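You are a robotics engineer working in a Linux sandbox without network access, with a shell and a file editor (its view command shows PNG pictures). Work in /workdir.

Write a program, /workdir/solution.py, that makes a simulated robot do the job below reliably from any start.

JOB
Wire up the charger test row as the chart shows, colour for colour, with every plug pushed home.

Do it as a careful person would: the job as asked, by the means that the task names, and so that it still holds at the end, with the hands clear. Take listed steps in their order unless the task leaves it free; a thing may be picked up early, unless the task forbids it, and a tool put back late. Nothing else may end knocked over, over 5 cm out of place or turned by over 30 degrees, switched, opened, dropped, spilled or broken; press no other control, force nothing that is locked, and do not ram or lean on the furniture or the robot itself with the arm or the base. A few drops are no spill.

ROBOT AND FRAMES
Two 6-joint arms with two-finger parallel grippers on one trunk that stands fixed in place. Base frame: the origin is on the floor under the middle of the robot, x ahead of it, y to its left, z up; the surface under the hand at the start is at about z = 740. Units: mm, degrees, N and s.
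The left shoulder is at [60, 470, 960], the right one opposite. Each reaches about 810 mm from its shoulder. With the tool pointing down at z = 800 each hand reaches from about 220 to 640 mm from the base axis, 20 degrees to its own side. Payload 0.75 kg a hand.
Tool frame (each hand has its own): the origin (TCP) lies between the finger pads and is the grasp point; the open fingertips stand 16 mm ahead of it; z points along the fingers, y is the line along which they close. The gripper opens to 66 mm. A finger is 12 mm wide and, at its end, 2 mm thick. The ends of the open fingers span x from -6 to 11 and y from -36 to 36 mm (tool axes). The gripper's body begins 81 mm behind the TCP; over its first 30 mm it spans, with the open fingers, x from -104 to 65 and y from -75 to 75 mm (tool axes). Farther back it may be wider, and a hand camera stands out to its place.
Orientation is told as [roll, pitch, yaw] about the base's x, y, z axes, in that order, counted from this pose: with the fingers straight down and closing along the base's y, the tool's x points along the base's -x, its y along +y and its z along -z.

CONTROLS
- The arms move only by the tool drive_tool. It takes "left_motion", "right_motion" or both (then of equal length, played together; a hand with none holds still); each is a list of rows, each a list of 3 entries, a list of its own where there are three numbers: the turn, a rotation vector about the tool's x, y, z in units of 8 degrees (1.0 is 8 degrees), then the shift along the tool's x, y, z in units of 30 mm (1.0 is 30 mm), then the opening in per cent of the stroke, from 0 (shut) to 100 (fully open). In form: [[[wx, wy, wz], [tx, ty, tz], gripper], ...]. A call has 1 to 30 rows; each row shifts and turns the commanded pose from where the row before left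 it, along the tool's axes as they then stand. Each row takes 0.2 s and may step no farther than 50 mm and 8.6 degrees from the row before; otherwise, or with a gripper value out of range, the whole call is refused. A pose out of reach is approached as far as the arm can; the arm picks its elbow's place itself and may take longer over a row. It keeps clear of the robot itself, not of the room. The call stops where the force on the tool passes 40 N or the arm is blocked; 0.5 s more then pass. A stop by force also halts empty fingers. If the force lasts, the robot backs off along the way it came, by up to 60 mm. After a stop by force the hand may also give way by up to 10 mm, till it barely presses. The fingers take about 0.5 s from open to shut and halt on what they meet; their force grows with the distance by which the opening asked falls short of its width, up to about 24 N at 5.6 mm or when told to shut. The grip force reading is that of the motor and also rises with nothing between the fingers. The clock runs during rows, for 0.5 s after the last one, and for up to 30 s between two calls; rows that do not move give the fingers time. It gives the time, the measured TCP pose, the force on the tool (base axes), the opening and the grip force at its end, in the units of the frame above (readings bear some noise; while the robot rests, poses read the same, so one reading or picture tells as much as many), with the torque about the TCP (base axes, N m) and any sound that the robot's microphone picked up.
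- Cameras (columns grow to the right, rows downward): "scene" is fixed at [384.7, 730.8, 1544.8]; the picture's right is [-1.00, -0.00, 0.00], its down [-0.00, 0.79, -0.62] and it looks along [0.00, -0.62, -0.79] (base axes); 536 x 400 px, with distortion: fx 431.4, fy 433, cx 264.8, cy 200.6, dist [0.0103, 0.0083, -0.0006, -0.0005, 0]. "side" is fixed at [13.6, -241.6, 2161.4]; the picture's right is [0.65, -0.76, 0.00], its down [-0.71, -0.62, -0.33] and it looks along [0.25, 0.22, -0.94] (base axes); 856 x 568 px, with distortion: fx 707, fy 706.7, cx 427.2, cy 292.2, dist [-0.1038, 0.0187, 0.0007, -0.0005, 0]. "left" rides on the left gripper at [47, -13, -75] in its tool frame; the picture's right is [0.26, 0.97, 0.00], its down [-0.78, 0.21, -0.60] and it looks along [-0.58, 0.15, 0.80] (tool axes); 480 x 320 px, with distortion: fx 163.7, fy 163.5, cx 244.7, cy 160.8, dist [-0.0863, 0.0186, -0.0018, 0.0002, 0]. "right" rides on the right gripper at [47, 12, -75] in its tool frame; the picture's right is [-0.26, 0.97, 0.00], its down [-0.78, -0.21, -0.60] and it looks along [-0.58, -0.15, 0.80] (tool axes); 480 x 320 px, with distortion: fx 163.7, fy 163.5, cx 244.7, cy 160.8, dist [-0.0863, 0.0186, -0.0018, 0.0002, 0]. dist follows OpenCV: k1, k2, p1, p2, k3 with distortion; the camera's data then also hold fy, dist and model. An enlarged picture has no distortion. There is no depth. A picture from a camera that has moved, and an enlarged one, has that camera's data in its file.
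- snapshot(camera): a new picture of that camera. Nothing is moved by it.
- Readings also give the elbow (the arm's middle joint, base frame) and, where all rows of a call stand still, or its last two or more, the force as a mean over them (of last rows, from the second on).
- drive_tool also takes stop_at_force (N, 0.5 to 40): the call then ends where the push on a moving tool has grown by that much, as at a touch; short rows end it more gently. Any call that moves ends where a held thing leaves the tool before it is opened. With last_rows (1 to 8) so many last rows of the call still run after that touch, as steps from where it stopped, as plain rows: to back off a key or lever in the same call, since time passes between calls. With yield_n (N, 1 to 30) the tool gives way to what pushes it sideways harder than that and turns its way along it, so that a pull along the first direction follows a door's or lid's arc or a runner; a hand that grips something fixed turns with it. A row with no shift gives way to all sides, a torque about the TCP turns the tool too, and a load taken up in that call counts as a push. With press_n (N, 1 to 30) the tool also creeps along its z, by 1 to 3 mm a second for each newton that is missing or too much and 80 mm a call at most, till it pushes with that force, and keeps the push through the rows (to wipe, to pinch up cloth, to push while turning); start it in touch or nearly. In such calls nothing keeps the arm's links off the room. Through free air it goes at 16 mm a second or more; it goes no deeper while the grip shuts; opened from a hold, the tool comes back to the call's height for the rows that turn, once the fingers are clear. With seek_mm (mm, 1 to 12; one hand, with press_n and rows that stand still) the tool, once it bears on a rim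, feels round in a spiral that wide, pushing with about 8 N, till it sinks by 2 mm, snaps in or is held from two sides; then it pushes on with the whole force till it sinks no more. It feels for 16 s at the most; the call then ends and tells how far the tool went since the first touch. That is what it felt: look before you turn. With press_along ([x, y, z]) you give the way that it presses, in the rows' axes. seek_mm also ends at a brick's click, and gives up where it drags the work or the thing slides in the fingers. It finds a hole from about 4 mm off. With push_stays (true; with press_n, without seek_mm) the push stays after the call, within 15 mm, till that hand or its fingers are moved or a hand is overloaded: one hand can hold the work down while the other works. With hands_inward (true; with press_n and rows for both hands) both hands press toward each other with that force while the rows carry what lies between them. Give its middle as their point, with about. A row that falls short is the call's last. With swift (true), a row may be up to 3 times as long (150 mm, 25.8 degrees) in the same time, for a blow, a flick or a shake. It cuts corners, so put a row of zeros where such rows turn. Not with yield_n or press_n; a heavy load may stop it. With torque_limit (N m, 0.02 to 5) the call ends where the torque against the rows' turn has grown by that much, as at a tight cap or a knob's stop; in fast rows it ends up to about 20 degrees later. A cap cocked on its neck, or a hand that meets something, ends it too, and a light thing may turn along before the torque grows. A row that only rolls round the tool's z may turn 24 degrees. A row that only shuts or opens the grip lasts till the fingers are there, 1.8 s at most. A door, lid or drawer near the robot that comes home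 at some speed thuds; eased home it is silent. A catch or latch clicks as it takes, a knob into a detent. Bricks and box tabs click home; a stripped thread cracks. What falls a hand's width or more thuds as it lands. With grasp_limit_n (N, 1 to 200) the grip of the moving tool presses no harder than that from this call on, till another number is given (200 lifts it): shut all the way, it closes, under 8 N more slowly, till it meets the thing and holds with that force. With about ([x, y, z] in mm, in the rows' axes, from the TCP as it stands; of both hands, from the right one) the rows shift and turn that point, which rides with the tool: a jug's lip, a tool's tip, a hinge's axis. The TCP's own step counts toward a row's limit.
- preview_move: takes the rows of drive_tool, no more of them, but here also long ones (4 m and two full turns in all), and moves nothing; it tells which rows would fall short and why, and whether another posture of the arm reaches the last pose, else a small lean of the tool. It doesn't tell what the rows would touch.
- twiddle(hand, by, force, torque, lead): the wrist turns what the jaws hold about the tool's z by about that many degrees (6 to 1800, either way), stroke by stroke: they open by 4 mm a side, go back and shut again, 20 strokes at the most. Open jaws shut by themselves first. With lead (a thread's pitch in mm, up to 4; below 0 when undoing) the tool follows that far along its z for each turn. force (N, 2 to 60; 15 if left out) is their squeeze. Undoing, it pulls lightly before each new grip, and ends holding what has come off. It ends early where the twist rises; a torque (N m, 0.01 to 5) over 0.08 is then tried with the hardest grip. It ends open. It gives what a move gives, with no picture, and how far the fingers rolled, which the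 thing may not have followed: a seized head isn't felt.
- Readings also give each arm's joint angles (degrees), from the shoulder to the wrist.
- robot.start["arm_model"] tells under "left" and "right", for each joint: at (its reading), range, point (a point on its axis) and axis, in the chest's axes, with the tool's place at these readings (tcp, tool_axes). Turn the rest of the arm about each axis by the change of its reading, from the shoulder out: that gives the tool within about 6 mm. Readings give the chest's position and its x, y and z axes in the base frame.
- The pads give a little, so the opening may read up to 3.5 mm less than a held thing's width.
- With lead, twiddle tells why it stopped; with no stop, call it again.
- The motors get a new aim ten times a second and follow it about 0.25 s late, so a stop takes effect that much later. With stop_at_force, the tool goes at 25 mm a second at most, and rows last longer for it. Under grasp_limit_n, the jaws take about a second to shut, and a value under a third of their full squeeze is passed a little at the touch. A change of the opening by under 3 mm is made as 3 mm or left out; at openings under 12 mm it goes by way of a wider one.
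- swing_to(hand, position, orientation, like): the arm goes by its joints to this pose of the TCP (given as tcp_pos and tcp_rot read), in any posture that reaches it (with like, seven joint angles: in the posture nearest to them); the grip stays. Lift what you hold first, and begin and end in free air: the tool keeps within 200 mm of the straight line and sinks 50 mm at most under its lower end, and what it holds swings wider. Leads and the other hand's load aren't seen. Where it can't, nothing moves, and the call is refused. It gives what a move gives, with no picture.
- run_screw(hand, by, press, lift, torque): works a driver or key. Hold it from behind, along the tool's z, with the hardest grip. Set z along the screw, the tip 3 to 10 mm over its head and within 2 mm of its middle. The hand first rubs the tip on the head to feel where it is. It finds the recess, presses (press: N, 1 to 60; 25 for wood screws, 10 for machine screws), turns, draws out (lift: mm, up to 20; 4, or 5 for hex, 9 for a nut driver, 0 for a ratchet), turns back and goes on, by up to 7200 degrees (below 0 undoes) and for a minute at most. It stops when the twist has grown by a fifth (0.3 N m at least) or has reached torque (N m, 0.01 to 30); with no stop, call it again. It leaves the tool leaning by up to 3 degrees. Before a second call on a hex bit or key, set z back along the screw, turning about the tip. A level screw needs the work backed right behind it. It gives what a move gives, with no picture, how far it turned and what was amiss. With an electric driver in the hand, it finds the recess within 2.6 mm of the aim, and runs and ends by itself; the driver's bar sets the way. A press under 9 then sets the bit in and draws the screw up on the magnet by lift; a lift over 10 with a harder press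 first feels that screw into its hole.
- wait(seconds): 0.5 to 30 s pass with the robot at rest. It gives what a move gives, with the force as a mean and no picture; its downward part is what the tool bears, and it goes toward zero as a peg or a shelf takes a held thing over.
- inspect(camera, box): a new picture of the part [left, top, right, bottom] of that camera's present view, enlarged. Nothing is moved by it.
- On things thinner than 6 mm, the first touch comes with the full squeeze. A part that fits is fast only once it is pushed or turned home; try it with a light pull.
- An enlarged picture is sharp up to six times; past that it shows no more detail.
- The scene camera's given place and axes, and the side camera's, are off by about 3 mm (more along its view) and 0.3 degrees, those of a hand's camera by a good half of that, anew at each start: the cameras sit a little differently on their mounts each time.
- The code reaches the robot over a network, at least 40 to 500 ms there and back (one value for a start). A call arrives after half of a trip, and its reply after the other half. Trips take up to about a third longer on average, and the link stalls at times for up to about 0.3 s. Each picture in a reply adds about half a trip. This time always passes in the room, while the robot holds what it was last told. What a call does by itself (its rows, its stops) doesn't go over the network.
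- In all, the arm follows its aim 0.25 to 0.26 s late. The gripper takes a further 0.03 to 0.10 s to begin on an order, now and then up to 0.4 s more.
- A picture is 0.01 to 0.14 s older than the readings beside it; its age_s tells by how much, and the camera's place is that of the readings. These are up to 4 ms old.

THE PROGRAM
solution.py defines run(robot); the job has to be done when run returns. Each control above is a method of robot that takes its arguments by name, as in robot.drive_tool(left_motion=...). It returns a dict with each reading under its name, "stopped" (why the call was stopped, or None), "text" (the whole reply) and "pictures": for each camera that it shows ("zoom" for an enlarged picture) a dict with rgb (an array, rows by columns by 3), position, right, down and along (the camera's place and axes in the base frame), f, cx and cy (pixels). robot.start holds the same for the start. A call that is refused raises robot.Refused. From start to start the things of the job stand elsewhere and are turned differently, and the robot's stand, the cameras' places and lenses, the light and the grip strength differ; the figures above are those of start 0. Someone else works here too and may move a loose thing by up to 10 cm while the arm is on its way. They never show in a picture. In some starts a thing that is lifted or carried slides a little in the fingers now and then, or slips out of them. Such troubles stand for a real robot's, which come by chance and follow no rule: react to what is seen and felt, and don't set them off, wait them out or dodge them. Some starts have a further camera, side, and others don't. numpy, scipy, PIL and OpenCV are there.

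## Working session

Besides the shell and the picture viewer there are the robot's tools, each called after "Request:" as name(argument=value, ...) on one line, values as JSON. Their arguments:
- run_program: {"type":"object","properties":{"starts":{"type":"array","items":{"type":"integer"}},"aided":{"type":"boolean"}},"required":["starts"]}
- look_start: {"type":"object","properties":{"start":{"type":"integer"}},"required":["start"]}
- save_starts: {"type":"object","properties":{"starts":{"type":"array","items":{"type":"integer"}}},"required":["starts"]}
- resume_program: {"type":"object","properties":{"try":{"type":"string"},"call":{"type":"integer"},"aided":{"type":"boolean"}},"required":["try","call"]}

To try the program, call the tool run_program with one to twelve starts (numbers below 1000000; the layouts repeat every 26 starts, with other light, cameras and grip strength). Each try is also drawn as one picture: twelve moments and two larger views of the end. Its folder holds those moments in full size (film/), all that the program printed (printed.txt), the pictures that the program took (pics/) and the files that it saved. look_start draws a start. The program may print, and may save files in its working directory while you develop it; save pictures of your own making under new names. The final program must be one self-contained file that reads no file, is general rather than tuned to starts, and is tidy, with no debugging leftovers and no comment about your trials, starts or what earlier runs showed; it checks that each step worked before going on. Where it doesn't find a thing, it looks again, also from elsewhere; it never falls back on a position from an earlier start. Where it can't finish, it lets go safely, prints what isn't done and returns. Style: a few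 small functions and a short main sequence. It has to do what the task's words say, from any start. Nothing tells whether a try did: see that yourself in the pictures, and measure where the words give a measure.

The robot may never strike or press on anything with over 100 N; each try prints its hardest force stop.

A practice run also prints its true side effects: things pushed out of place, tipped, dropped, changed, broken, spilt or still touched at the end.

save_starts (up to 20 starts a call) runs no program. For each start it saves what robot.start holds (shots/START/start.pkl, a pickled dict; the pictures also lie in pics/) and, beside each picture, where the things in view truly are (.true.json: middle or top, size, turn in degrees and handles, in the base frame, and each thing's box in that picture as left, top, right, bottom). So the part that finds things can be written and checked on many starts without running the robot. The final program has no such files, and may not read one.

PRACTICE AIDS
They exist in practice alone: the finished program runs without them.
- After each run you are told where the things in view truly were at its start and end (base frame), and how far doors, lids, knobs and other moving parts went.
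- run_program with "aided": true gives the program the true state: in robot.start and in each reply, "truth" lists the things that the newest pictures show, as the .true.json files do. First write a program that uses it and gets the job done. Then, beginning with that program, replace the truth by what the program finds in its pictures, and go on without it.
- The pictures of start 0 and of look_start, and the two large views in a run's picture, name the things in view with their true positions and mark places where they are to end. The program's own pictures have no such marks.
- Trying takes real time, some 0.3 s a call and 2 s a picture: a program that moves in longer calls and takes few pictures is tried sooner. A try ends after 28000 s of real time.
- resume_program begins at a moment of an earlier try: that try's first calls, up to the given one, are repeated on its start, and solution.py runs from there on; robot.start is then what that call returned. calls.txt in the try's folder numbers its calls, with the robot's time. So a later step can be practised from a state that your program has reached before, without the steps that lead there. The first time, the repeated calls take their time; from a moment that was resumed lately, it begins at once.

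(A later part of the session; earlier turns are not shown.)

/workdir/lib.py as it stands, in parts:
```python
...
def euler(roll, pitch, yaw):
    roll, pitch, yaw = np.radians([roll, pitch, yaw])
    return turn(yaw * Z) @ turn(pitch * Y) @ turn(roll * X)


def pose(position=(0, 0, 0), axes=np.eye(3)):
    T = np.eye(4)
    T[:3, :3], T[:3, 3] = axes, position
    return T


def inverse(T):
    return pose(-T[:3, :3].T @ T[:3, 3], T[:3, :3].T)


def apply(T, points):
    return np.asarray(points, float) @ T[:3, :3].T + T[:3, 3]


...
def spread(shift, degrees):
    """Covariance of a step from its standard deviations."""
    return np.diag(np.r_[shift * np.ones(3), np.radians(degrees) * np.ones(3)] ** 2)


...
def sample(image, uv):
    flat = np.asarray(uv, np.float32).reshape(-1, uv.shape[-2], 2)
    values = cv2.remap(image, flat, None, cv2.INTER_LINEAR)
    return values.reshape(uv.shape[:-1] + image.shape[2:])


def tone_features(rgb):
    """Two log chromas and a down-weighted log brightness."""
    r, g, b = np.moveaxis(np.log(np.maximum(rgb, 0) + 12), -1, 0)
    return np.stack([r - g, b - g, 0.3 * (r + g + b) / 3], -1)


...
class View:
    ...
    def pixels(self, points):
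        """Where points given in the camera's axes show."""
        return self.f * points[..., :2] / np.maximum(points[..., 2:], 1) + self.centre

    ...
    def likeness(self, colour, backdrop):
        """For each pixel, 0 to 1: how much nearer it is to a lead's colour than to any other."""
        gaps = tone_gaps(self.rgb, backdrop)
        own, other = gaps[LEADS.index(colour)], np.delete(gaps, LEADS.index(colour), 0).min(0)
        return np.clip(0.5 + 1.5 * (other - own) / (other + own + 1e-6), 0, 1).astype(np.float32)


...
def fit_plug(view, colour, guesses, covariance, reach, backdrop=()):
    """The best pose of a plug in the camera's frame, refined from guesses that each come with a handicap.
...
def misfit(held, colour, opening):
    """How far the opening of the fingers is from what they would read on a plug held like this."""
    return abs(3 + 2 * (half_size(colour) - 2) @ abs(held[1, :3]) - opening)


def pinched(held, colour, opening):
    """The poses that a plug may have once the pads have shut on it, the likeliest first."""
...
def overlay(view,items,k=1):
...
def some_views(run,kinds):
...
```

```bash
cd /workdir && sed -n 720,1040p src/job.py
```

```text
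def is_askew(held, wanted):
    step = between(wanted, held)
    return abs(twist(held)) > 7 or abs(np.degrees(step[4])) > 12 or tilt_of(held) > 43 or step[2] < -2.8


def settle(arm, held, wanted, colour, spot):
    """Press a plug that is askew in the fingers flat on the bench under a light grip, and take it firmly again."""
    log('  settle', pp(spot), 'twist', twist(held), 'step', between(wanted, held) * [1, 1, 1, 57, 57, 57])  #D
    goal = spot @ inverse(wanted)
    glide = Glide(arm, 10 * Z, raised(goal, max(0, -underside(goal @ held, colour))), 12 * Z)
    lower(glide)
    arm.set_grip(0, force=4)
    try:
        for force in (4, 7, 10, 13):
            glide.press(-force * Z)
            if apply(arm.tool, 10 * Z)[2] < apply(goal, 10 * Z)[2]:
                break
    finally:
        arm.set_grip(0)
    tool = arm.tool
    return lift(arm, inverse(tool) @ lying(*(tool @ held)[:2, 3], heading(spot)), colour)


def let_go(arm, opening):
    """Take the strain off the hand, open it and lift it away."""
    arm.relax()
    arm.set_grip(min(66, opening))
    back = -20 * arm.tool[:3, 2]
    arm.shift(back, back + 45 * Z)


def lay_down(cell, job, arm, held):
    goal = staging_pose(cell, job._replace(plug=rolled(unrolled(arm.tool @ held), roll_of(job.plug))), arm, held)
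    log('  lay down', pp(goal @ held), 'twist', twist(held))  #D
    lower(Glide(arm, held[:3, 3], goal, 14 * Z), give=1.5)
    let_go(arm, jaws(job.colour, held))
    view = arm.look((goal @ held)[:3, 3], 1.6, balance=True)
    cell.note(view)
    show(view, 'laid_' + job.colour)  #D


def hoist(cell, job, arm, held):
    """Lift a lead by its held plug till it hangs free of all others, and lay it straight on top of them."""
    colour, plugs = job.colour, cell.bench.plugs(job.colour)
    end = plugs[0][:3, 3] if plugs else cell.bench.lost_end(colour, job.plug[:3, 3])
    cell.bench.cells[cell.bench.own(colour)] = BARE
    for arc in (peeling(arm, held, colour, end), paying_out(arm, held, colour, job.hoist.spot)):
        arm.move(*(arm.posture(T) for cost, T in arc if cost < np.inf), pace=25)
        log('  hoisted', pp(arm.tool @ held), arm.force); film(cell)  #D
    cell.on_top = True


def turn_over(cell, job, way):
    """Take a plug that lies on its side by the neck and lay it flat."""
    cell.fumbles[job.socket] += 1
    _, held = grasp(cell, way, job.colour, job.plug)
    cell.bench.disturb(job.colour, job.plug[:3, 3])
    log('  opening', way.arm.opening); show(way.arm.look(job.plug[:3, 3], 3), 'pinch')  #D
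    if not 0.3 < way.arm.opening < 8:
        raise Setback('the fingers have not got the neck')
    way.arm.shift(30 * Z)
    cell.fumbles[job.socket] = 0
    lay_down(cell, job, way.arm, upright(held, job.colour))


def tug(cell, job, end, point):
    """Draw a lead's end to an open place by its cord, taking that near a point. False if no piece of it is free."""
    colour = job.colour
    cell.tugs[job.socket] += 1
    known = cell.bench.own(colour)
    way, piece = tugging_way(cell, colour, point, known)
    if way.kind:
        look_closely(cell, way, piece)
        way, piece = tugging_way(cell, colour, piece[:3, 3], known)
    if not way.kind:
        log('  no tug')  #D
        return False
    arm, shift = cell.use(way.arm), tug_shift(cell, job, way, piece, end)
    log('  tug', colour, pp(piece), way.arm.side, way.cost, 'by', shift); showmap(cell)  #D
    cell.visited[colour].append(piece[:3, 3])
    arm.grip = PINCH
    lower(Glide(arm, 10 * Z, raised(piece, -2.5) @ inverse(way.held), 24 * Z), give=0)
    arm.set_grip(0)
    log('  opening', arm.opening); show(arm.look(piece[:3, 3], 3), 'pinch')  #D
    cell.bench.disturb(colour, end)
    if not 0.3 < arm.opening < 4.5:
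        raise Setback('the fingers have not got one cord')
    arm.shift(20 * Z, shift + 20 * Z, shift + 10 * Z)
    let_go(arm, PINCH)
    cell.fumbles[job.socket] = 0
    overlook(cell, np.r_[trailed(piece[:3, 3], piece[None, :3, 3] + shift, end)[0, :2], 0], 1.7)
    return True


def feed(glide, roll, advance, gain=0.4):
    """One step toward the socket, on a ramp from below that keeps the socket in the camera's sight."""
    error = glide.error
    error = error + euler(roll, 0, 0) @ Z * np.interp(error[0] + advance, (-16, -5), (5, 0))
    glide.step(np.r_[advance, -error[1:]], gain)
    log('    g', glide.error, glide.push, glide.arm.force)  #D


def line_up(arm, held, colour, socket, roll, offset):
    """Bring the tip up to the socket, going by a picture of both. Gives the glide and the hold."""
    goal, lean = pose(socket + offset - TIP * X, euler(roll, 0, 0)), roll + twist(held)
    glide = Glide(arm, apply(held, TIP * X), goal @ inverse(held), euler(lean, 0, 0) @ [-28, 0, -5])
    for _ in range(12):
        feed(glide, lean, 3, gain=0.7)
        if glide.error[0] > -17:
            break
    view, seen = sight_held(arm, colour, held, 1.5)
    if seen is None or not 10 < tilt_of(seen) < 48:
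        show(view, 'badheld_' + colour, plug=view.plug)  #D
        raise Setback('the plug has shifted in the fingers')
    view.hide(apply(inverse(arm.camera) @ seen, corners(-half_size(colour), half_size(colour))), 2)
    outline = partial(row_outline, around=socket, radius=9)
    fit = fit_edges(view, outline, view.pose, spread(1.2, 0.05), (15, 10, 6, 3, 3), 0.2)
    shift = (fit.pose @ inverse(view.pose)) if fit.found >= 7 else np.eye(4)
    log('  socket', fit.found, round(fit.share, 2), apply(shift, socket) - socket)  #D
    view.pose = fit.pose; show(view, 'socket_' + colour, row=True, plug=view.plug)  #D
    glide.point, glide.target = apply(seen, TIP * X), apply(inverse(shift), socket + offset)
    return glide, seen


def enter(glide, lean):
    """Centre the tip before the socket and feed it in until it meets resistance. True if that is inside."""
    for step in range(22):
        depth, off = glide.error[0], np.linalg.norm(glide.error[1:])
        if depth > -3.2 and off < 0.3 + 0.04 * step:
            break
        feed(glide, lean, np.interp(depth, (-7, -4, -2, 0), (2.2, 1.2, 0, -1)))
    free = glide.lead
    for _ in range(7):
        feed(glide, lean, 1.5)
        if glide.error[0] > 2.5:
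            break
    glide.lead = free
    if glide.error[0] > -3:
        glide.press(6 * X)
    log('  entered', glide.error)  #D
    return glide.error[0] > 2.5


def press_home(glide):
    """Push straight on, ever harder, till the plug is heard to snap in. Shoulder and elbow take turns at the end.
    False if the tip turns out to be caught on the socket's rim."""
    snaps = glide.arm.sounds.count('snap')
    for force, resting in zip((12, 16, 20, 23, 25, 27, 29, 31, 33, 35), (None,) * 4 + (1, 2) * 3):
        if glide.arm.sounds.count('snap') > snaps or glide.error[0] > 18:
            break
        if glide.error[0] < (2 if force < 20 else 4.3):
            return False
        with suppress(Setback):
            glide.press(force * X, resting)
    return True


def reseat(cell, job, way):
    """Grip a plug that has come part way out of its socket and push it in again."""
    glide, held = grasp(cell, way, job.colour, job.plug)
    glide.point, glide.target, glide.lead = apply(held, TIP * X), np.array(job.socket), np.zeros(3)
    press_home(glide)
    log('RESEATED', job.colour, job.socket)  #D
    let_go(way.arm, jaws(job.colour) - 2)


def insert(cell, job, arm, held):
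    """Carry a held plug to its socket and push it home. Gives its last pose in the fingers."""
    colour, socket, _, _ = job
    cost, roll = best_roll(cell, arm, held, colour, socket)
    log('  insert cost', cost, 'roll', roll)  #D
    if cost == np.inf:
        raise Setback('no way to the socket with this hold')
    arm.travel(arm.above(arm.posture(pose(socket - (TIP + 28) * X, euler(roll, 0, 0)) @ inverse(held))), pace=25)
    cell.calibration.update(arm, arm.look())
    snaps, offsets, pushes = cell.heard('snap'), [0 * Z, Z, -Z, Y, -Y], 0
    for _ in range(6):
        glide, seen = line_up(arm, held, colour, socket, roll, offsets[0])
        askew, held = np.degrees(np.linalg.norm(between(held, seen)[3:])), seen
        if askew < 5:
            offsets = offsets[1:] + offsets[:1]
            with suppress(Setback):
                if enter(glide, roll + twist(held)):
                    pushes += press_home(glide)
        if cell.heard('snap') > snaps:
            cell.wired.add(socket)
            log('HOME', colour, socket)  #D
            return held
        arm.relax()
        arm.shift(-(12 + max(0, glide.error[0])) * X, pace=4)
        if pushes == 2:
            break
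    cell.tries[socket, arm] += 1
    log('  FAILED')  #D
    return held


def carry(cell, job, way):
    """Take a plug to its socket if the way and the grasp allow it, else lay it down where it is handier."""
    arm, colour, plug = way.arm, job.colour, job.plug
    held, sure = pick(cell, job, way)
    try:
        if way.kind == 'insert' and abs(twist(held)) < 50 and (not sure or is_askew(held, hold(way.tilt))):
            spot = lying(min(plug[0, 3], -45), plug[1, 3], heading(plug))
            held, sure = settle(arm, held, hold(way.tilt), colour, spot)
        if job.hoist:
            hoist(cell, job, arm, held)
        if way.kind == 'insert' and sure:
            held = insert(cell, job, arm, held)
    except Setback:
        log('  SETBACK', sys.exc_info()[1])  #D
        if arm.opening < 7:
            raise
    if job.socket in cell.wired:
        let_go(arm, jaws(colour) - 2)
    else:
        lay_down(cell, job, arm, held)


def prepare_spot(cell, job, way):
    """Look afresh at where the plug is likely to be laid down."""
    held = upright(rolled(way.held, roll_of(job.plug)), job.colour)
    for _ in range(3):
        spot = (staging_pose(cell, job, way.arm, held) @ held)[:3, 3] * [1, 1, 0]
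        if cell.bench.stale[cell.bench.within(spot, 35)].mean() < 0.2:
            break
        overlook(cell, spot, 1.7)


def look_for(cell, job):
    """Search for a plug that is not on the map, and draw its lead out if it doesn't show."""
    survey(cell, job.colour)
    if not cell.bench.plugs(job.colour):
        cell.tries[job.socket] += 1
        end = cell.bench.lost_end(job.colour, np.mean(CHART[job.colour], axis=0))
        if not tug(cell, job, end, end):
            cell.bench.disturb(job.colour, end)


def work_on(cell, job):
    """Bring a plug one step nearer to being home in its socket."""
    colour, socket, plug, _ = job
    log('JOB', colour, socket, plug is not None and pp(plug), job.hoist and ('HOIST', job.hoist.arm.side, pp(job.hoist.spot)), 'try', cell.tries[socket], 't', max(a.reply['time'] for a in cell.arms), 'call', REC['n'])  #D
    if plug is None:
        return look_for(cell, job)
    plug = plug if is_in_socket(plug) else examine(cell, job)
    if plug is None:
        return
    job = job._replace(plug=plug)
    way = plan(cell, job)
    log('  plan', way.kind, way.arm and way.arm.side, round(way.cost, 2), way.kind and (way.tilt, round(twist(way.held))), 'lies', rpyof(job.plug)[0], 'clutter', round(100 * cell.bench.clutter(colour, job.plug)), round(100 * cell.bench.cover(colour, job.plug)))  #D
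    cell.tries[socket] += 1
    if is_in_socket(plug):
        cell.reseats[socket] += 1
        if cell.reseats[socket] % 3 or not way.kind:
            cell.wired.add(socket)
            if way.kind:
                reseat(cell, job, way)
            return
    elif not way.kind or may_tug(cell, job) and is_buried(cell, job):
        if tug(cell, job, plug[:3, 3], apply(plug, -55 * X)) or not way.kind:
            return
    if way.kind != 'insert' and not job.hoist:
        prepare_spot(cell, job, way)
    (turn_over if way.kind == 'turn' else carry)(cell, job, way)


def attempt(cell, step, *arguments):
    """Do a step. If it goes wrong, free the hand and give None."""
    try:
        return step(cell, *arguments)
    except Setback:
        log('  SETBACK outer', sys.exc_info()[1])  #D
        for _ in range(2 * bool(cell.active)):
            with suppress(Setback):
                return let_go(cell.active, cell.active.opening + 10)


def wire_up(cell):
    """Work until a last look finds nothing left to do. The row is also checked whenever a plug is heard to pop out."""
    checked, pops = False, 0
    for _ in range(300):
        job = fresh_job(cell) if cell.heard('pop') == pops else None
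        if job:
            checked = False
            attempt(cell, work_on, job)
        elif checked and cell.heard('pop') == pops:
            break
        else:
            pops = cell.heard('pop')
            checked = attempt(cell, check_row)
        rec_save()  #D
        if time.time() - T0 > 3000: break  #D


def stand_back(cell):
    for arm in cell.arms:
        cell.active = arm
        attempt(cell, lambda _: arm.park())
    cell.active = None


def report(cell):
    for colour in LEADS:
        if cell.open_sockets(colour):
            print(f'Not done: {len(cell.open_sockets(colour))} plug(s) of the {colour} lead are not home.')


def run(robot):
    record(robot)  #D
    cell = Cell(robot)
    if get_bearings(cell, robot):
        survey(cell)
        showmap(cell)  #D
        wire_up(cell)
        stand_back(cell)
    report(cell)
    log('END', len(cell.wired), {c: cell.open_sockets(c) for c in LEADS if cell.open_sockets(c)}, 'real', time.time() - T0)  #D
    final_pictures(robot, cell); rec_save()  #D
```

```bash
cd /workdir && sed -n 48,135p src/job.py; cat dbg.py | head -120; cat h1.py h2.py h3.py; cat libx.py
```

```text
def upright(held, colour):
    """Of the poses in which a held plug looks the same, the one with its top toward the hand."""
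    return min((rolled(held, roll) for roll in range(0, 360, period(colour))), key=lambda T: T[0, 0] * T[1, 1])


def misfit(held, colour, opening):
    """How far the opening of the fingers is from what they would read on a plug held like this."""
    return abs(3 + 2 * (half_size(colour) - 2) @ abs(held[1, :3]) - opening)


def pinched(held, colour, opening):
    """The poses that a plug may have once the pads have shut on it, the likeliest first."""
    ahead = unit(held[:3, 0] * [1, 0, 1])
    held = pose(held[:3, 3] * [1, 0, 1], turn(np.cross(held[:3, 0], ahead)) @ held[:3, :3])
    flat = round(twist(held, 90))
    poses = [upright(rolled(held, roll), colour) for roll in {0, flat, flat + 90 * (colour in USB)}]
    return sorted(poses, key=lambda T: misfit(T, colour, opening))


class Cell:
    """The robot and what is known of its workplace."""

    def __init__(self, robot):
        self.calibration = Calibration()
        self.arms = [Arm(robot, side, self.calibration) for side in ('left', 'right')]
        self.bench = None           # mapped once the row is found
        self.wired = set()
        self.hanging = []           # jobs for plugs that are in their sockets but not home
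        self.tries = Counter()      # by socket, and failed pushes by socket and arm
        self.fumbles = Counter()    # failed picks in a row, by socket
        self.tugs, self.reseats = Counter(), Counter()
        self.visited = {colour: [] for colour in LEADS}         # where each lead has been taken from
        self.active = self.lead = None
        self.on_top = False         # whether the lead in work is known to lie on top of all others

    @property
    def row(self):
        return self.arms[0].errors[0]

    @property
    def obstacles(self):
        return BOXES + [(socket - np.array([42, 9, 7]), socket + np.array([0, 9, 7])) for socket in self.wired]

    def heard(self, sound):
        return sum(arm.sounds.count(sound) for arm in self.arms)

    def open_sockets(self, colour):
        return [socket for socket in CHART[colour] if socket not in self.wired]

    def slack(self, colour, points):
        """How much of a lead is left over when it runs from its wired end to points."""
        for end in set(CHART[colour]) & self.wired:
            return lead_length(colour) - 45 - apart(points, end - 45 * X)
        return np.full(points.shape[:-1], 1000.0)

    def room(self, T, opening):
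        """The gap between the fixed things and the hand at a pose or on its way down to it."""
        points = apply(T, hand_points(opening))
        low = points[points[:, 2] < 100]
        near = low[low[:, 0] > -60]
        return min(apply(self.row, low)[:, 0].min(initial=np.inf) - STAND[1][0],
                   points[hand_points(opening)[:, 2] < -10, 2].min() - 4,
                   *(gap_to(near, *box) for box in self.obstacles))

    def effort(self, arm, T, opening, margin=4.0):
        """The cost of bringing a hand down to a pose: infinite if it can't get there."""
        cost = arm.strain(T) + 0.3 * arm.strain(raised(T, 70))
        room = self.room(T, opening) if cost < np.inf else 0
        return cost + max(0, margin + 4 - room) / 6 if room > margin else np.inf

    def use(self, arm):
        """Give one arm the room over the bench."""
        if self.active not in (None, arm):
            self.active.park()
        self.active = arm
        return arm

    def note(self, view):
        self.bench.paint(view, self.row, self.obstacles)


def best_roll(cell, arm, held, colour, socket):
    """Cost and roll of the easiest way to push a held plug into its socket."""
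    opening, plumb = 2 * half_size(colour)[1] + 4, -twist(held)
    rolls = [0] if colour in USB else plumb + np.array([0, -12, 12, -24, 24])
    efforts = [cell.effort(arm, seated(socket, roll) @ inverse(held), opening, margin=0.5) for roll in rolls]
    return min((effort + abs(roll - plumb) / 30, roll) for effort, roll in zip(efforts, rolls))


import pickle, time, sys
np.set_printoptions(precision=2, suppress=True, linewidth=200)
LOG=open('o.txt','w'); NPIC=[0]; T0=time.time()
def log(*a): print(*a,file=LOG,flush=True)
def rpyof(T): return Rotation.from_matrix(T[:3,:3]).as_euler('xyz',degrees=True).round(1)
def pp(T): return f'{T[:3,3].round(1)} {rpyof(T)}'
def brief(a): return [l for l in a.reply['text'].split('\n') if not l.startswith(('left','right','chest','time'))]
def overlay(view,items,k=1):
    im=np.clip(view.rgb[:,:,::-1],0,255).astype(np.uint8).copy()
    im=cv2.resize(im,None,fx=k,fy=k,interpolation=cv2.INTER_CUBIC)
    cs,_=cv2.findContours(cv2.resize((view.clear>0).astype(np.uint8),None,fx=k,fy=k,interpolation=0),cv2.RETR_LIST,cv2.CHAIN_APPROX_NONE); cv2.drawContours(im,cs,-1,(255,255,0),1)
    for eye,outline,col in items:
        local,uv,*_=lay_out(view,eye,outline)
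        for u,z in zip(uv,local[:,2]):
            if z>20 and abs(u).max()<3000: cv2.circle(im,tuple(np.round((u+.5)*k-.5).astype(int)),1,col,-1)
    return im
def show(view,name,row=False,plug=None):
    it=[(view.pose,row_outline,(0,255,0))] if row else []
    if plug: it.append((inverse(plug[1]),partial(plug_outline,colour=plug[0]),(255,0,255)))
    NPIC[0]+=1; cv2.imwrite(f'd{NPIC[0]:03d}_{name}.jpg',overlay(view,it)); log(f'    [d{NPIC[0]:03d}]')
def mapimage(b):
    pal=np.array([TONES[c][::-1] for c in LEADS]+[TONES['wood'][::-1]*0.7],np.uint8); im=pal[b.cells.astype(int)].copy(); im[b.stale&(b.cells==BARE)]=(70,95,105); im[~b.open]=(40,60,70)
    for c in LEADS:
        for p in b.plugs(c):
            u=[tuple(int(v) for v in ((b.CORNER-q)[1::-1]/b.CELL)) for q in (p[:3,3],apply(p,35*X))]; cv2.arrowedLine(im,*u,(255,0,255),1,tipLength=0.3)
    return im
def showmap(cell):
    NPIC[0]+=1; cv2.imwrite(f'd{NPIC[0]:03d}_map.png',mapimage(cell.bench)); log(f'    [d{NPIC[0]:03d}] map',{c:len(cell.bench.plugs(c)) for c in LEADS})
def final_pictures(robot,cell):
    showmap(cell)
    for c in ('side','scene'):
        p=robot.start['pictures'].get(c)
        if p is None: continue
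        V=View(p); u=V.pixels(apply(inverse(V.told)@cell.row,corners((-200,-400,0),(20,400,70)))); s=np.array(p['rgb'].shape[1::-1])
        box=np.r_[np.clip(u.min(0),0,s),np.clip(u.max(0),0,s)]
        cv2.imwrite(f'end_{c}.jpg',robot.inspect(camera=c,box=[int(x) for x in box])['pictures']['zoom']['rgb'][:,:,::-1])


REC={'views':[], 'drives':[], 'n':0}
def record(robot):
    for name in ('drive_tool','inspect','snapshot','wait','preview_move','swing_to'):
        def wrap(f):
            def g(*a,**k):
                REC['n']+=1
                return f(*a,**k)
            return g
        try: setattr(robot,name,wrap(getattr(robot,name)))
        except Exception as e: log('norec',name,e)
def rec_view(arm,view,tag):
    REC['views'].append(dict(n=REC['n'],side=arm.side,pose=view.pose,gains=view.gains,opening=arm.opening,camera=arm.camera,row=arm.errors[0],tag=tag,tool=arm.tool))
def rec_drive(arm):
    r=arm.reply; s=arm.side
    REC['drives'].append((s,arm.chain.solve(arm.aim),arm.joints,r[s+'_ft_force'],r[s+'_moment'],r['time'],arm.opening))
def rec_save():
    pickle.dump(REC,open('rec.pkl','wb'))
def film(cell):
    NPIC[0]+=1; log(f'    [f{NPIC[0]:03d}]')
    cv2.imwrite(f'f{NPIC[0]:03d}.jpg', cell.arms[0].robot.snapshot(camera='scene')['pictures']['scene']['rgb'][:, :, ::-1])
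import lib,glob
from lib import *
from multiprocessing import Pool
cv2.setNumThreads(1)
FL=[0]
def ep(view, uv, normals, offsets, steps, likeness):
    def at(image, shift): return sample(image, uv[:, None] + (offsets + shift)[None, :, None] * normals[:, None])
    change = (at(view.rgb, 0.8) - at(view.rgb, -0.8)) / (0.5 * (at(view.rgb, 2.5) + at(view.rgb, -2.5)) + 15)
    strength = np.linalg.norm(change, axis=2) * np.clip(at(likeness, -2.5) - 0.8 * at(likeness, 2.5), FL[0]*(1-at(likeness,2.5)), 1)
    return strength * (at(view.clear, -2) > 0.99)
lib.edge_profiles=ep
def fit(V):
    _,colour,held,slack=V.rec['tag']; cam=V.rec['camera']; op=V.rec['opening']; guesses=[]
    for T, pitch in product(pinched(held, colour, op)[:2], (0, -9, 9, -18, 18)):
        guess = pose(T[:3, 3], euler(0, pitch, 0) @ T[:3, :3]); guesses.append((inverse(cam) @ guess, abs(pitch) / 8 + misfit(guess, colour, op)))
    return fit_plug(V, colour, guesses, spread([slack, 1.5, slack], [2 * slack, 2 * slack, 1]), slack)
def one(run):
    out=[]
    for V in some_views(run,('held',)):
        r=[]
        for f in (0,0.35,0.6):
            FL[0]=f; F=fit(V); r.append((F.found,F.share,V.rec['camera']@F.pose))
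        out.append((run,V.rec['n'],V.rec['tag'][1],V.rec['tag'][3],r))
    return out
if __name__=='__main__':
    with Pool(2) as p: R=sum(p.map(one,sorted(glob.glob('runs/033*'))),[])
    pickle.dump(R,open('H1.pkl','wb'))
from lib import *
R=pickle.load(open('H1.pkl','rb'))
ok=lambda f:f[0]>=8 and f[1]>0.45
for run in sorted({r[0] for r in R}):
    S=[r for r in R if r[0]==run]; line=f'{run[-7:]} n={len(S)} '
    for k in range(len(S[0][4])):
        good=[r for r in S if ok(r[4][k])]; both=[r for r in good if r[4][0][1]>0.75]
        d=np.array([apply(r[4][k][2],TIP*X)-apply(r[4][0][2],TIP*X) for r in both]); n=np.linalg.norm(d,axis=1)
        line+=f'| bad {len(S)-len(good)} share {np.mean([r[4][k][1] for r in S]):.2f} tip {np.median(n):.2f} {np.percentile(n,90):.2f} {n.max():.1f} '
    print(line)
from lib import *
R=pickle.load(open('H1.pkl','rb')); k=int(sys.argv[1])
ok=lambda f:f[0]>=8 and f[1]>0.45
tip=lambda a,b:np.linalg.norm(apply(a[2],TIP*X)-apply(b[2],TIP*X))
sel=[r for r in R if not ok(r[4][k]) or tip(r[4][0],r[4][k])>1.5]; ims=[]
print(len(sel))
for run in sorted({r[0] for r in sel}):
    for V in some_views(run,('held',)):
        for r in sel:
            if r[0]==run and r[1]==V.rec['n']:
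                o=partial(plug_outline,colour=r[2]); cam=inverse(V.rec['camera'])
                im=overlay(V,[(inverse(cam@r[4][0][2]),o,(255,0,255)),(inverse(cam@r[4][k][2]),o,(0,255,0))])
                c=V.pixels((cam@r[4][k][2])[:3,3]).astype(int); im=cv2.getRectSubPix(im,(220,200),(float(c[0]),float(c[1]))); im=cv2.resize(im,None,fx=1.4,fy=1.4)
                cv2.putText(im,f'{run[-2:]} {r[1]} {r[4][0][0]}/{r[4][0][1]:.2f} {r[4][k][0]}/{r[4][k][1]:.2f} d{tip(r[4][0],r[4][k]):.1f}',(3,14),0,0.5,(255,255,255),1); ims.append(im)
ims=ims[:20]
while len(ims)%5: ims.append(ims[0]*0)
cv2.imwrite('m.png',np.vstack([np.hstack(ims[i:i+5]) for i in range(0,len(ims),5)]))
def undist(p):
    K=np.array([[p['f'],0,p['cx']],[0,p.get('fy',p['f']),p['cy']],[0,0,1]]); K2=K.copy(); K2[1,1]=p['f']
    q=dict(p); q['rgb']=cv2.undistort(p['rgb'],K,np.array(p['dist'],float),None,K2); return q
import json
def true_row(s):
    r=pickle.load(open('/workdir/rows.pkl','rb'))[s]; return pose(np.mean([k[1] for k in r],0),euler(0,0,np.mean([k[2] for k in r])))
def true_plugs(s):
    seen={}
    for c in ('side','scene','left','right'):
        T=json.load(open(f'/workdir/shots/{s}/pics/000_{c}.true.json')); T=T['things'] if isinstance(T,dict) else T
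        for t in T:
            if t['name'].endswith('plug'): seen[(t['name'],tuple(t['centre']))]=t
    return list(seen.values())
def load_views(run):
    R=pickle.load(open(f'{run}/rec.pkl','rb')); out=[]
    import glob
    names=sorted(glob.glob(run+'/pics/*_zoom.png'),key=lambda f:int(f.split('/')[-1].split('_')[0]))
    calls=[int(l.split()[0]) for l in open(run+'/calls.txt') if l.strip().endswith('inspect')]
    for v in R['views']:
        f=names[calls.index(v['n'])]
        p=json.load(open(f[:-3]+'json')); p['rgb']=cv2.imread(f)[:,:,::-1]
        V=View(p,v['gains'],False); V.pose=v['pose']; V.rec=v
        for part in fingers(v['opening']): V.hide(apply(inverse(v['camera']),part),V.f/160)
        out.append(V)
    return out
def some_views(run,kinds):
    R=pickle.load(open(f'{run}/rec.pkl','rb')); import glob
    names=sorted(glob.glob(run+'/pics/*_zoom.png'),key=lambda f:int(f.split('/')[-1].split('_')[0]))
    calls=[int(l.split()[0]) for l in open(run+'/calls.txt') if l.strip().endswith('inspect')]
    for v in R['views']:
        if v['tag'][0] not in kinds or v['n'] not in calls or calls.index(v['n'])>=len(names): continue
        f=names[calls.index(v['n'])]
        p=json.load(open(f[:-3]+'json')); p['rgb']=cv2.imread(f)[:,:,::-1]
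        V=View(p,v['gains'],False); V.pose=v['pose']; V.rec=v; V.run=run
        for part in fingers(v['opening']): V.hide(apply(inverse(v['camera']),part),V.f/160)
        yield V
```

```bash
cd /workdir && cat > h4.py <<'E'
from lib import *
R=pickle.load(open('H1.pkl','rb'))
ok=lambda f:f[0]>=8 and f[1]>0.45
sel=[r for r in R if not ok(r[4][0])]; ims=[]
print(len(sel), len(R), Counter((r[0][-2:],r[2]) for r in sel))
for run in sorted({r[0] for r in sel}):
    for V in some_views(run,('held',)):
        for r in sel:
            if r[0]==run and r[1]==V.rec['n']:
                o=partial(plug_outline,colour=r[2]); cam=inverse(V.rec['camera']); held=V.rec['tag'][2]
                im=overlay(V,[(inverse(cam@held),o,(255,0,255))])
                c=V.pixels((cam@held)[:3,3]).astype(int); im=cv2.getRectSubPix(im,(260,240),(float(c[0]),float(c[1]))); im=cv2.resize(im,None,fx=1.2,fy=1.2)
                cv2.putText(im,f'{run[-2:]} {r[1]} {r[2]} {r[4][0][0]}/{r[4][0][1]:.2f} s{r[3]}',(3,14),0,0.5,(255,255,255),1); ims.append(im)
ims=ims[:20]
while len(ims)%5: ims.append(ims[0]*0)
cv2.imwrite('m.png',np.vstack([np.hstack(ims[i:i+5]) for i in range(0,len(ims),5)]))
E
python3 h4.py
```

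```text
20 538 Counter({('58', 'orange'): 8, ('58', 'black'): 5, ('69', 'white'): 2, ('53', 'white'): 1, ('54', 'white'): 1, ('57', 'white'): 1, ('65', 'white'): 1, ('67', 'orange'): 1})
```

View /workdir/m.png

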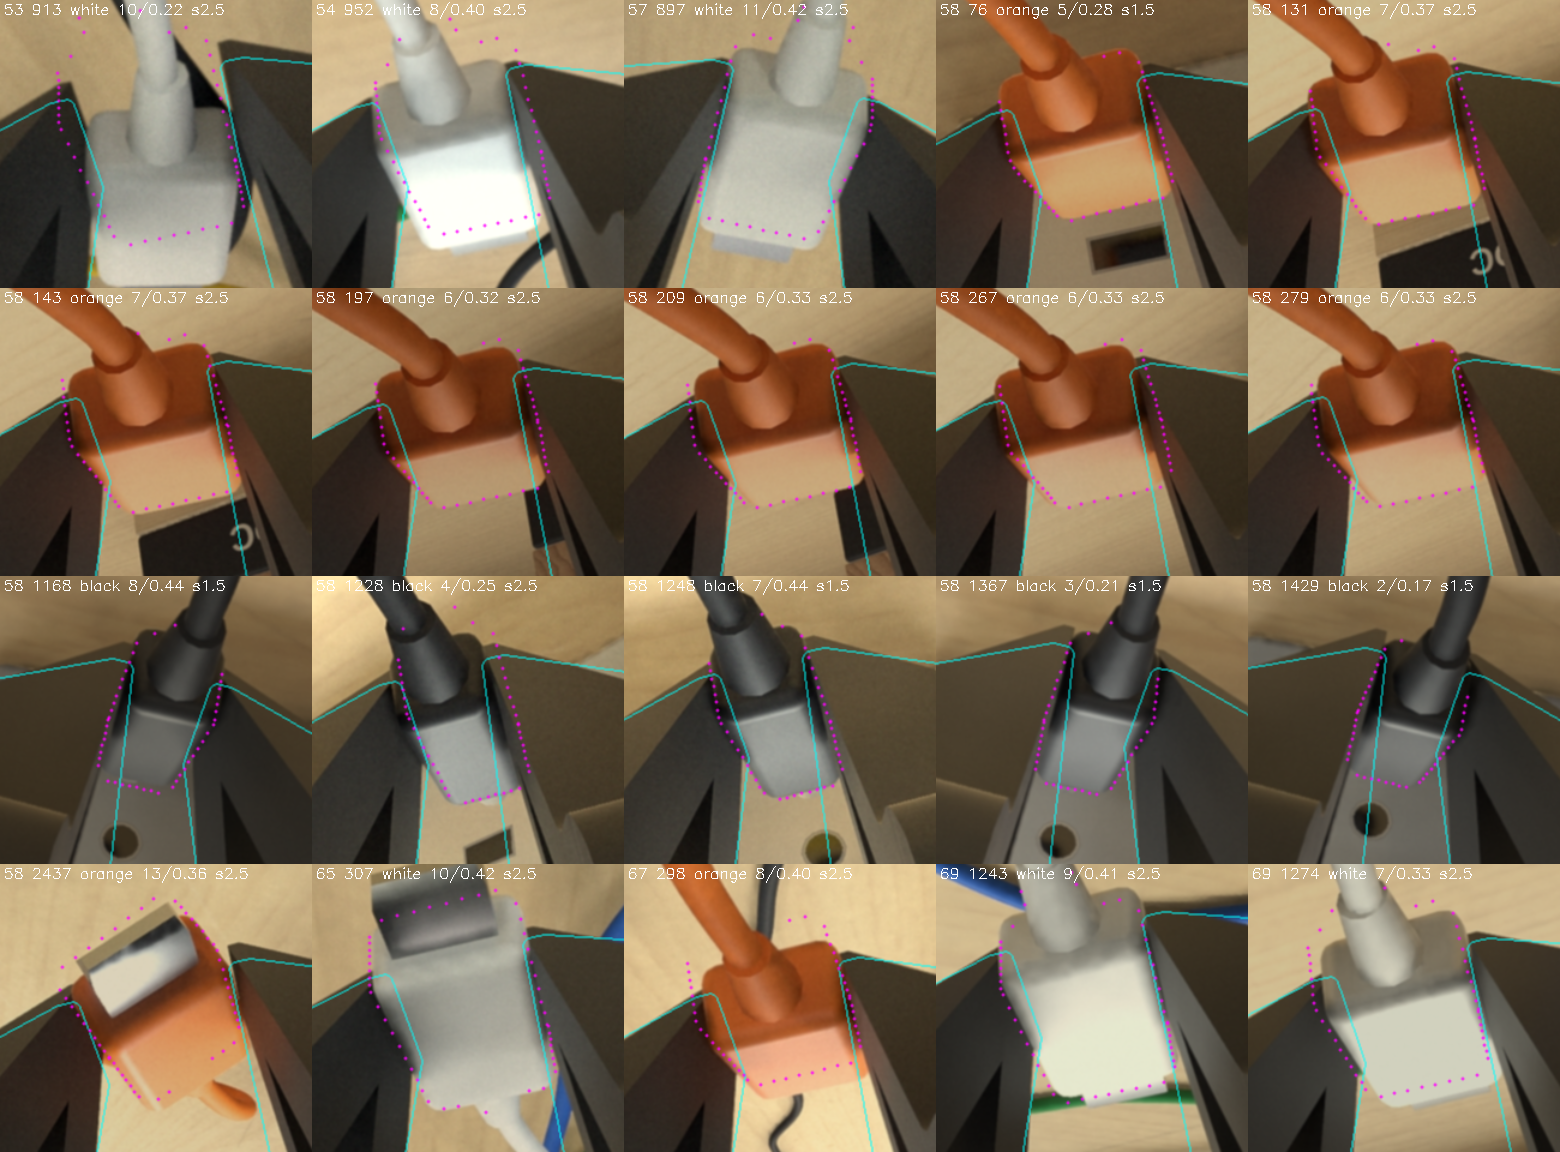

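```bash
cd /workdir && cp -r src old/src_033 && cat > h5.py <<'E'
import lib,glob
from lib import *
cv2.setNumThreads(1)
R=pickle.load(open('H1.pkl','rb'))
weak=lambda f:f[0]<10 or f[1]<0.55
sel=[r for r in R if weak(r[4][0])]; ims=[]
print(len(sel), len(R), Counter((r[0][-2:],r[2]) for r in sel))
def adaptive(V,colour,guess):
    top=np.median(sample(V.rgb,V.pixels(apply(guess,[[x,y,6] for x in (-2,2,6) for y in (-2,0,2)]))),axis=0)
    gap=np.linalg.norm(tone_features(V.rgb)-tone_features(top),axis=-1)
    return np.maximum(V.likeness(colour,()),np.clip(2-gap/0.045,0,1)).astype(np.float32)
def fit(V,mode):
    _,colour,held,slack=V.rec['tag']; cam=V.rec['camera']; op=V.rec['opening']; guesses=[]
    for T, pitch in product(pinched(held, colour, op)[:2], (0, -9, 9, -18, 18)):
        guess = pose(T[:3, 3], euler(0, pitch, 0) @ T[:3, :3]); guesses.append((inverse(cam) @ guess, abs(pitch) / 8 + misfit(guess, colour, op)))
    if mode:
        L=adaptive(V,colour,guesses[0][0]); V.likeness=lambda *a:L
    return fit_plug(V, colour, guesses, spread([slack, 1.5, slack], [2 * slack, 2 * slack, 1]), slack)
for run in sorted({r[0] for r in sel}):
    for V in some_views(run,('held',)):
        for r in sel:
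            if r[0]==run and r[1]==V.rec['n']:
                o=partial(plug_outline,colour=r[2]); cam=inverse(V.rec['camera']); held=V.rec['tag'][2]
                F=fit(V,1)
                im=overlay(V,[(inverse(cam@r[4][2][2]),o,(0,255,0)),(inverse(F.pose),o,(255,0,255))])
                c=V.pixels((cam@held)[:3,3]).astype(int); im=cv2.getRectSubPix(im,(220,220),(float(c[0]),float(c[1]+10))); im=cv2.resize(im,None,fx=1.2,fy=1.2)
                cv2.putText(im,f'{run[-2:]} {r[1]} {r[4][0][0]}/{r[4][0][1]:.2f} F{r[4][2][0]}/{r[4][2][1]:.2f} A{F.found}/{F.share:.2f}',(1,12),0,0.42,(255,255,255),1); ims.append(im)
for k in range(0,len(ims),24):
    s=ims[k:k+24]
    while len(s)%6: s.append(ims[0]*0)
    cv2.imwrite(f'm{k//24}.png',np.vstack([np.hstack(s[i:i+6]) for i in range(0,len(s),6)]))
E
python3 h5.py
```

```text
44 538 Counter({('58', 'orange'): 10, ('58', 'black'): 8, ('69', 'white'): 7, ('11', 'white'): 2, ('58', 'yellow'): 2, ('11', 'orange'): 1, ('52', 'white'): 1, ('52', 'blue'): 1, ('53', 'yellow'): 1, ('53', 'white'): 1, ('54', 'yellow'): 1, ('54', 'white'): 1, ('57', 'white'): 1, ('58', 'white'): 1, ('59', 'yellow'): 1, ('65', 'white'): 1, ('67', 'orange'): 1, ('67', 'white'): 1, ('69', 'yellow'): 1, ('69', 'black'): 1})
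```

View /workdir/m0.png

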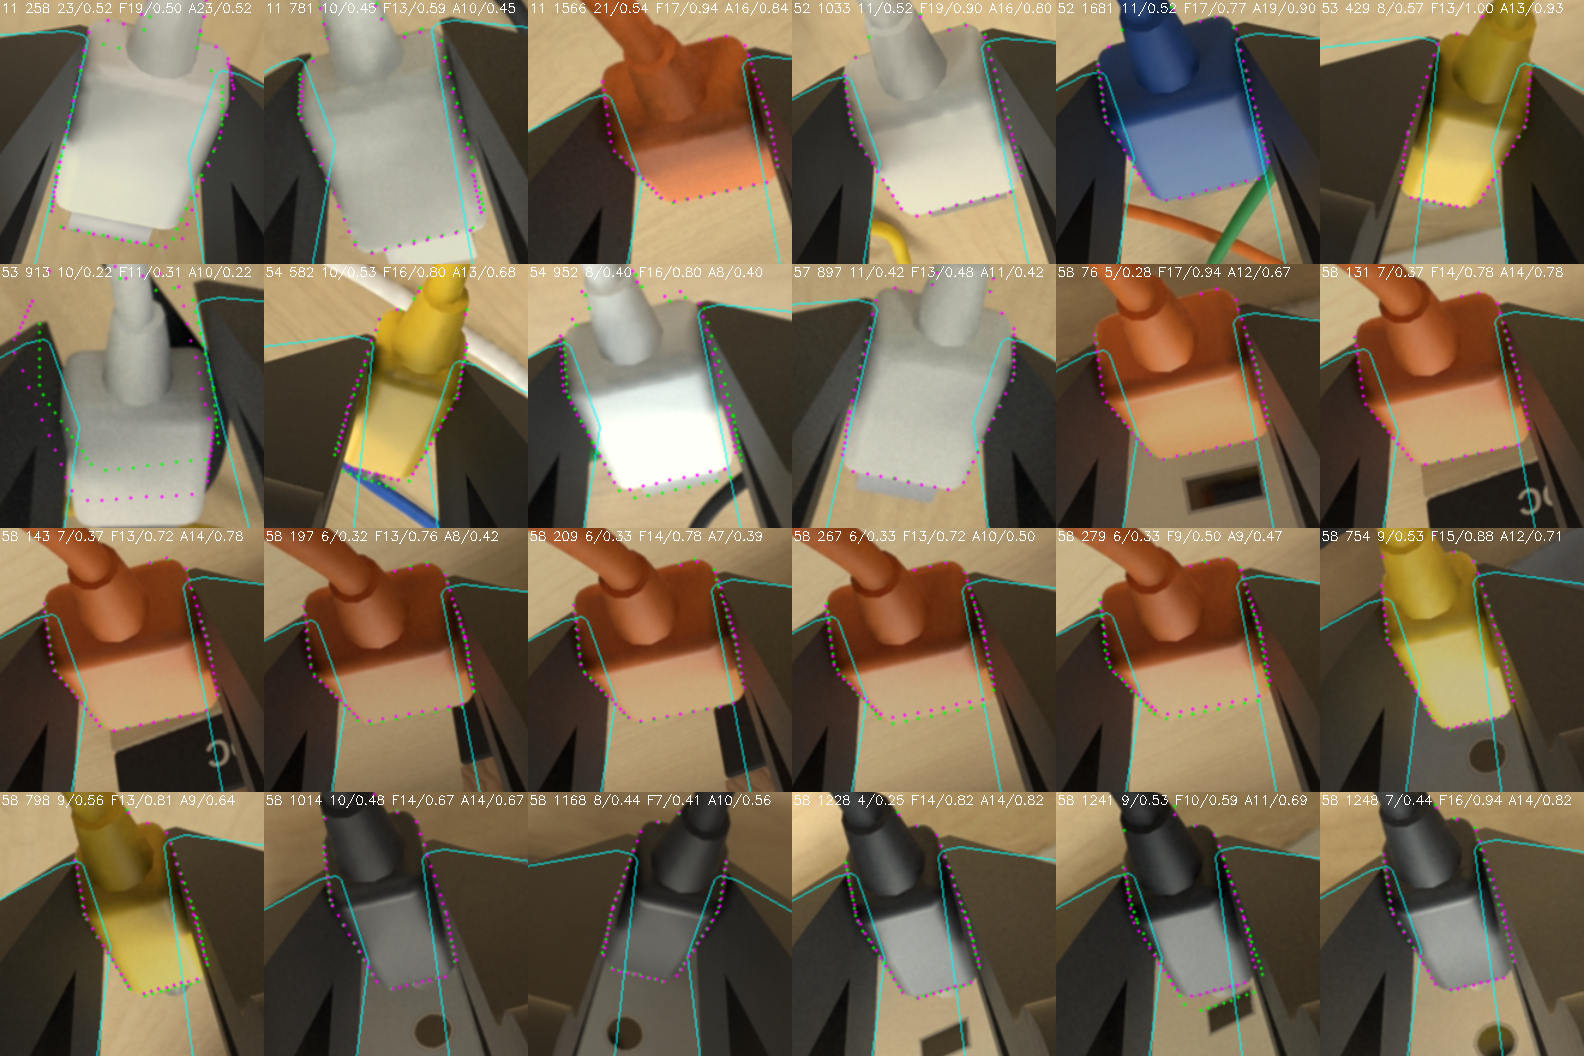

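```bash
cd /workdir && cat > h6.py <<'E'
import lib,glob
from lib import *
from multiprocessing import Pool
cv2.setNumThreads(1)
R={(r[0],r[1]):r for r in pickle.load(open('H1.pkl','rb'))}
def adaptive(V,colour,guess):
    top=np.median(sample(V.rgb,V.pixels(apply(guess,[[x,y,6] for x in (-2,2,6) for y in (-2,0,2)]))),axis=0)
    gap=np.linalg.norm(tone_features(V.rgb)-tone_features(top),axis=-1)
    return np.maximum(V.likeness(colour,()),np.clip(2-gap/0.045,0,1)).astype(np.float32)
def fit(V):
    _,colour,held,slack=V.rec['tag']; cam=V.rec['camera']; op=V.rec['opening']; guesses=[]
    for T, pitch in product(pinched(held, colour, op)[:2], (0, -9, 9, -18, 18)):
        guess = pose(T[:3, 3], euler(0, pitch, 0) @ T[:3, :3]); guesses.append((inverse(cam) @ guess, abs(pitch) / 8 + misfit(guess, colour, op)))
    L=adaptive(V,colour,guesses[0][0]); V.likeness=lambda *a:L
    return fit_plug(V, colour, guesses, spread([slack, 1.5, slack], [2 * slack, 2 * slack, 1]), slack)
def one(run):
    out=[]
    for V in some_views(run,('held',)):
        r=R[run,V.rec['n']]; F=fit(V); out.append((*r[:4],[r[4][0],(F.found,F.share,V.rec['camera']@F.pose)]))
    return out
if __name__=='__main__':
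    with Pool(2) as p: Q=sum(p.map(one,sorted(glob.glob('runs/033*'))),[])
    pickle.dump(Q,open('H2.pkl','wb'))
E
time python3 h6.py; sed 's/H1.pkl/H2.pkl/' h2.py > h2b.py; python3 h2b.py;  sed 's/H1.pkl/H2.pkl/; s/not ok(r\[4\]\[k\]) or tip(r\[4\]\[0\],r\[4\]\[k\])>1.5/tip(r[4][0],r[4][k])>1.0/' h3.py > h3b.py; python3 h3b.py 1
```

```text
start11 n=52 | bad 0 share 0.85 tip 0.00 0.00 0.0 | bad 0 share 0.86 tip 0.01 0.16 2.4 
start52 n=50 | bad 0 share 0.85 tip 0.00 0.00 0.0 | bad 0 share 0.86 tip 0.00 0.04 0.3 
start53 n=37 | bad 1 share 0.88 tip 0.00 0.00 0.0 | bad 1 share 0.89 tip 0.00 0.12 0.4 
start54 n=49 | bad 1 share 0.84 tip 0.00 0.00 0.0 | bad 1 share 0.85 tip 0.01 0.07 0.3 
start55 n=34 | bad 0 share 0.93 tip 0.00 0.00 0.0 | bad 0 share 0.92 tip 0.02 0.33 1.0 
start57 n=41 | bad 1 share 0.92 tip 0.00 0.00 0.0 | bad 1 share 0.93 tip 0.00 0.06 0.1 
start58 n=66 | bad 13 share 0.67 tip 0.00 0.00 0.0 | bad 4 share 0.76 tip 0.00 0.18 0.8 
start59 n=37 | bad 0 share 0.89 tip 0.00 0.00 0.0 | bad 0 share 0.92 tip 0.00 0.09 0.4 
start61 n=34 | bad 0 share 0.94 tip 0.00 0.00 0.0 | bad 0 share 0.94 tip 0.01 0.19 0.6 
start65 n=40 | bad 1 share 0.90 tip 0.00 0.00 0.0 | bad 1 share 0.90 tip 0.01 0.03 0.1 
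start67 n=45 | bad 1 share 0.86 tip 0.00 0.00 0.0 | bad 0 share 0.87 tip 0.00 0.15 1.3 
start69 n=53 | bad 2 share 0.77 tip 0.00 0.00 0.0 | bad 2 share 0.79 tip 0.00 0.18 0.5 
22
real	0m52.531s
user	1m29.599s
sys	0m2.741s
```

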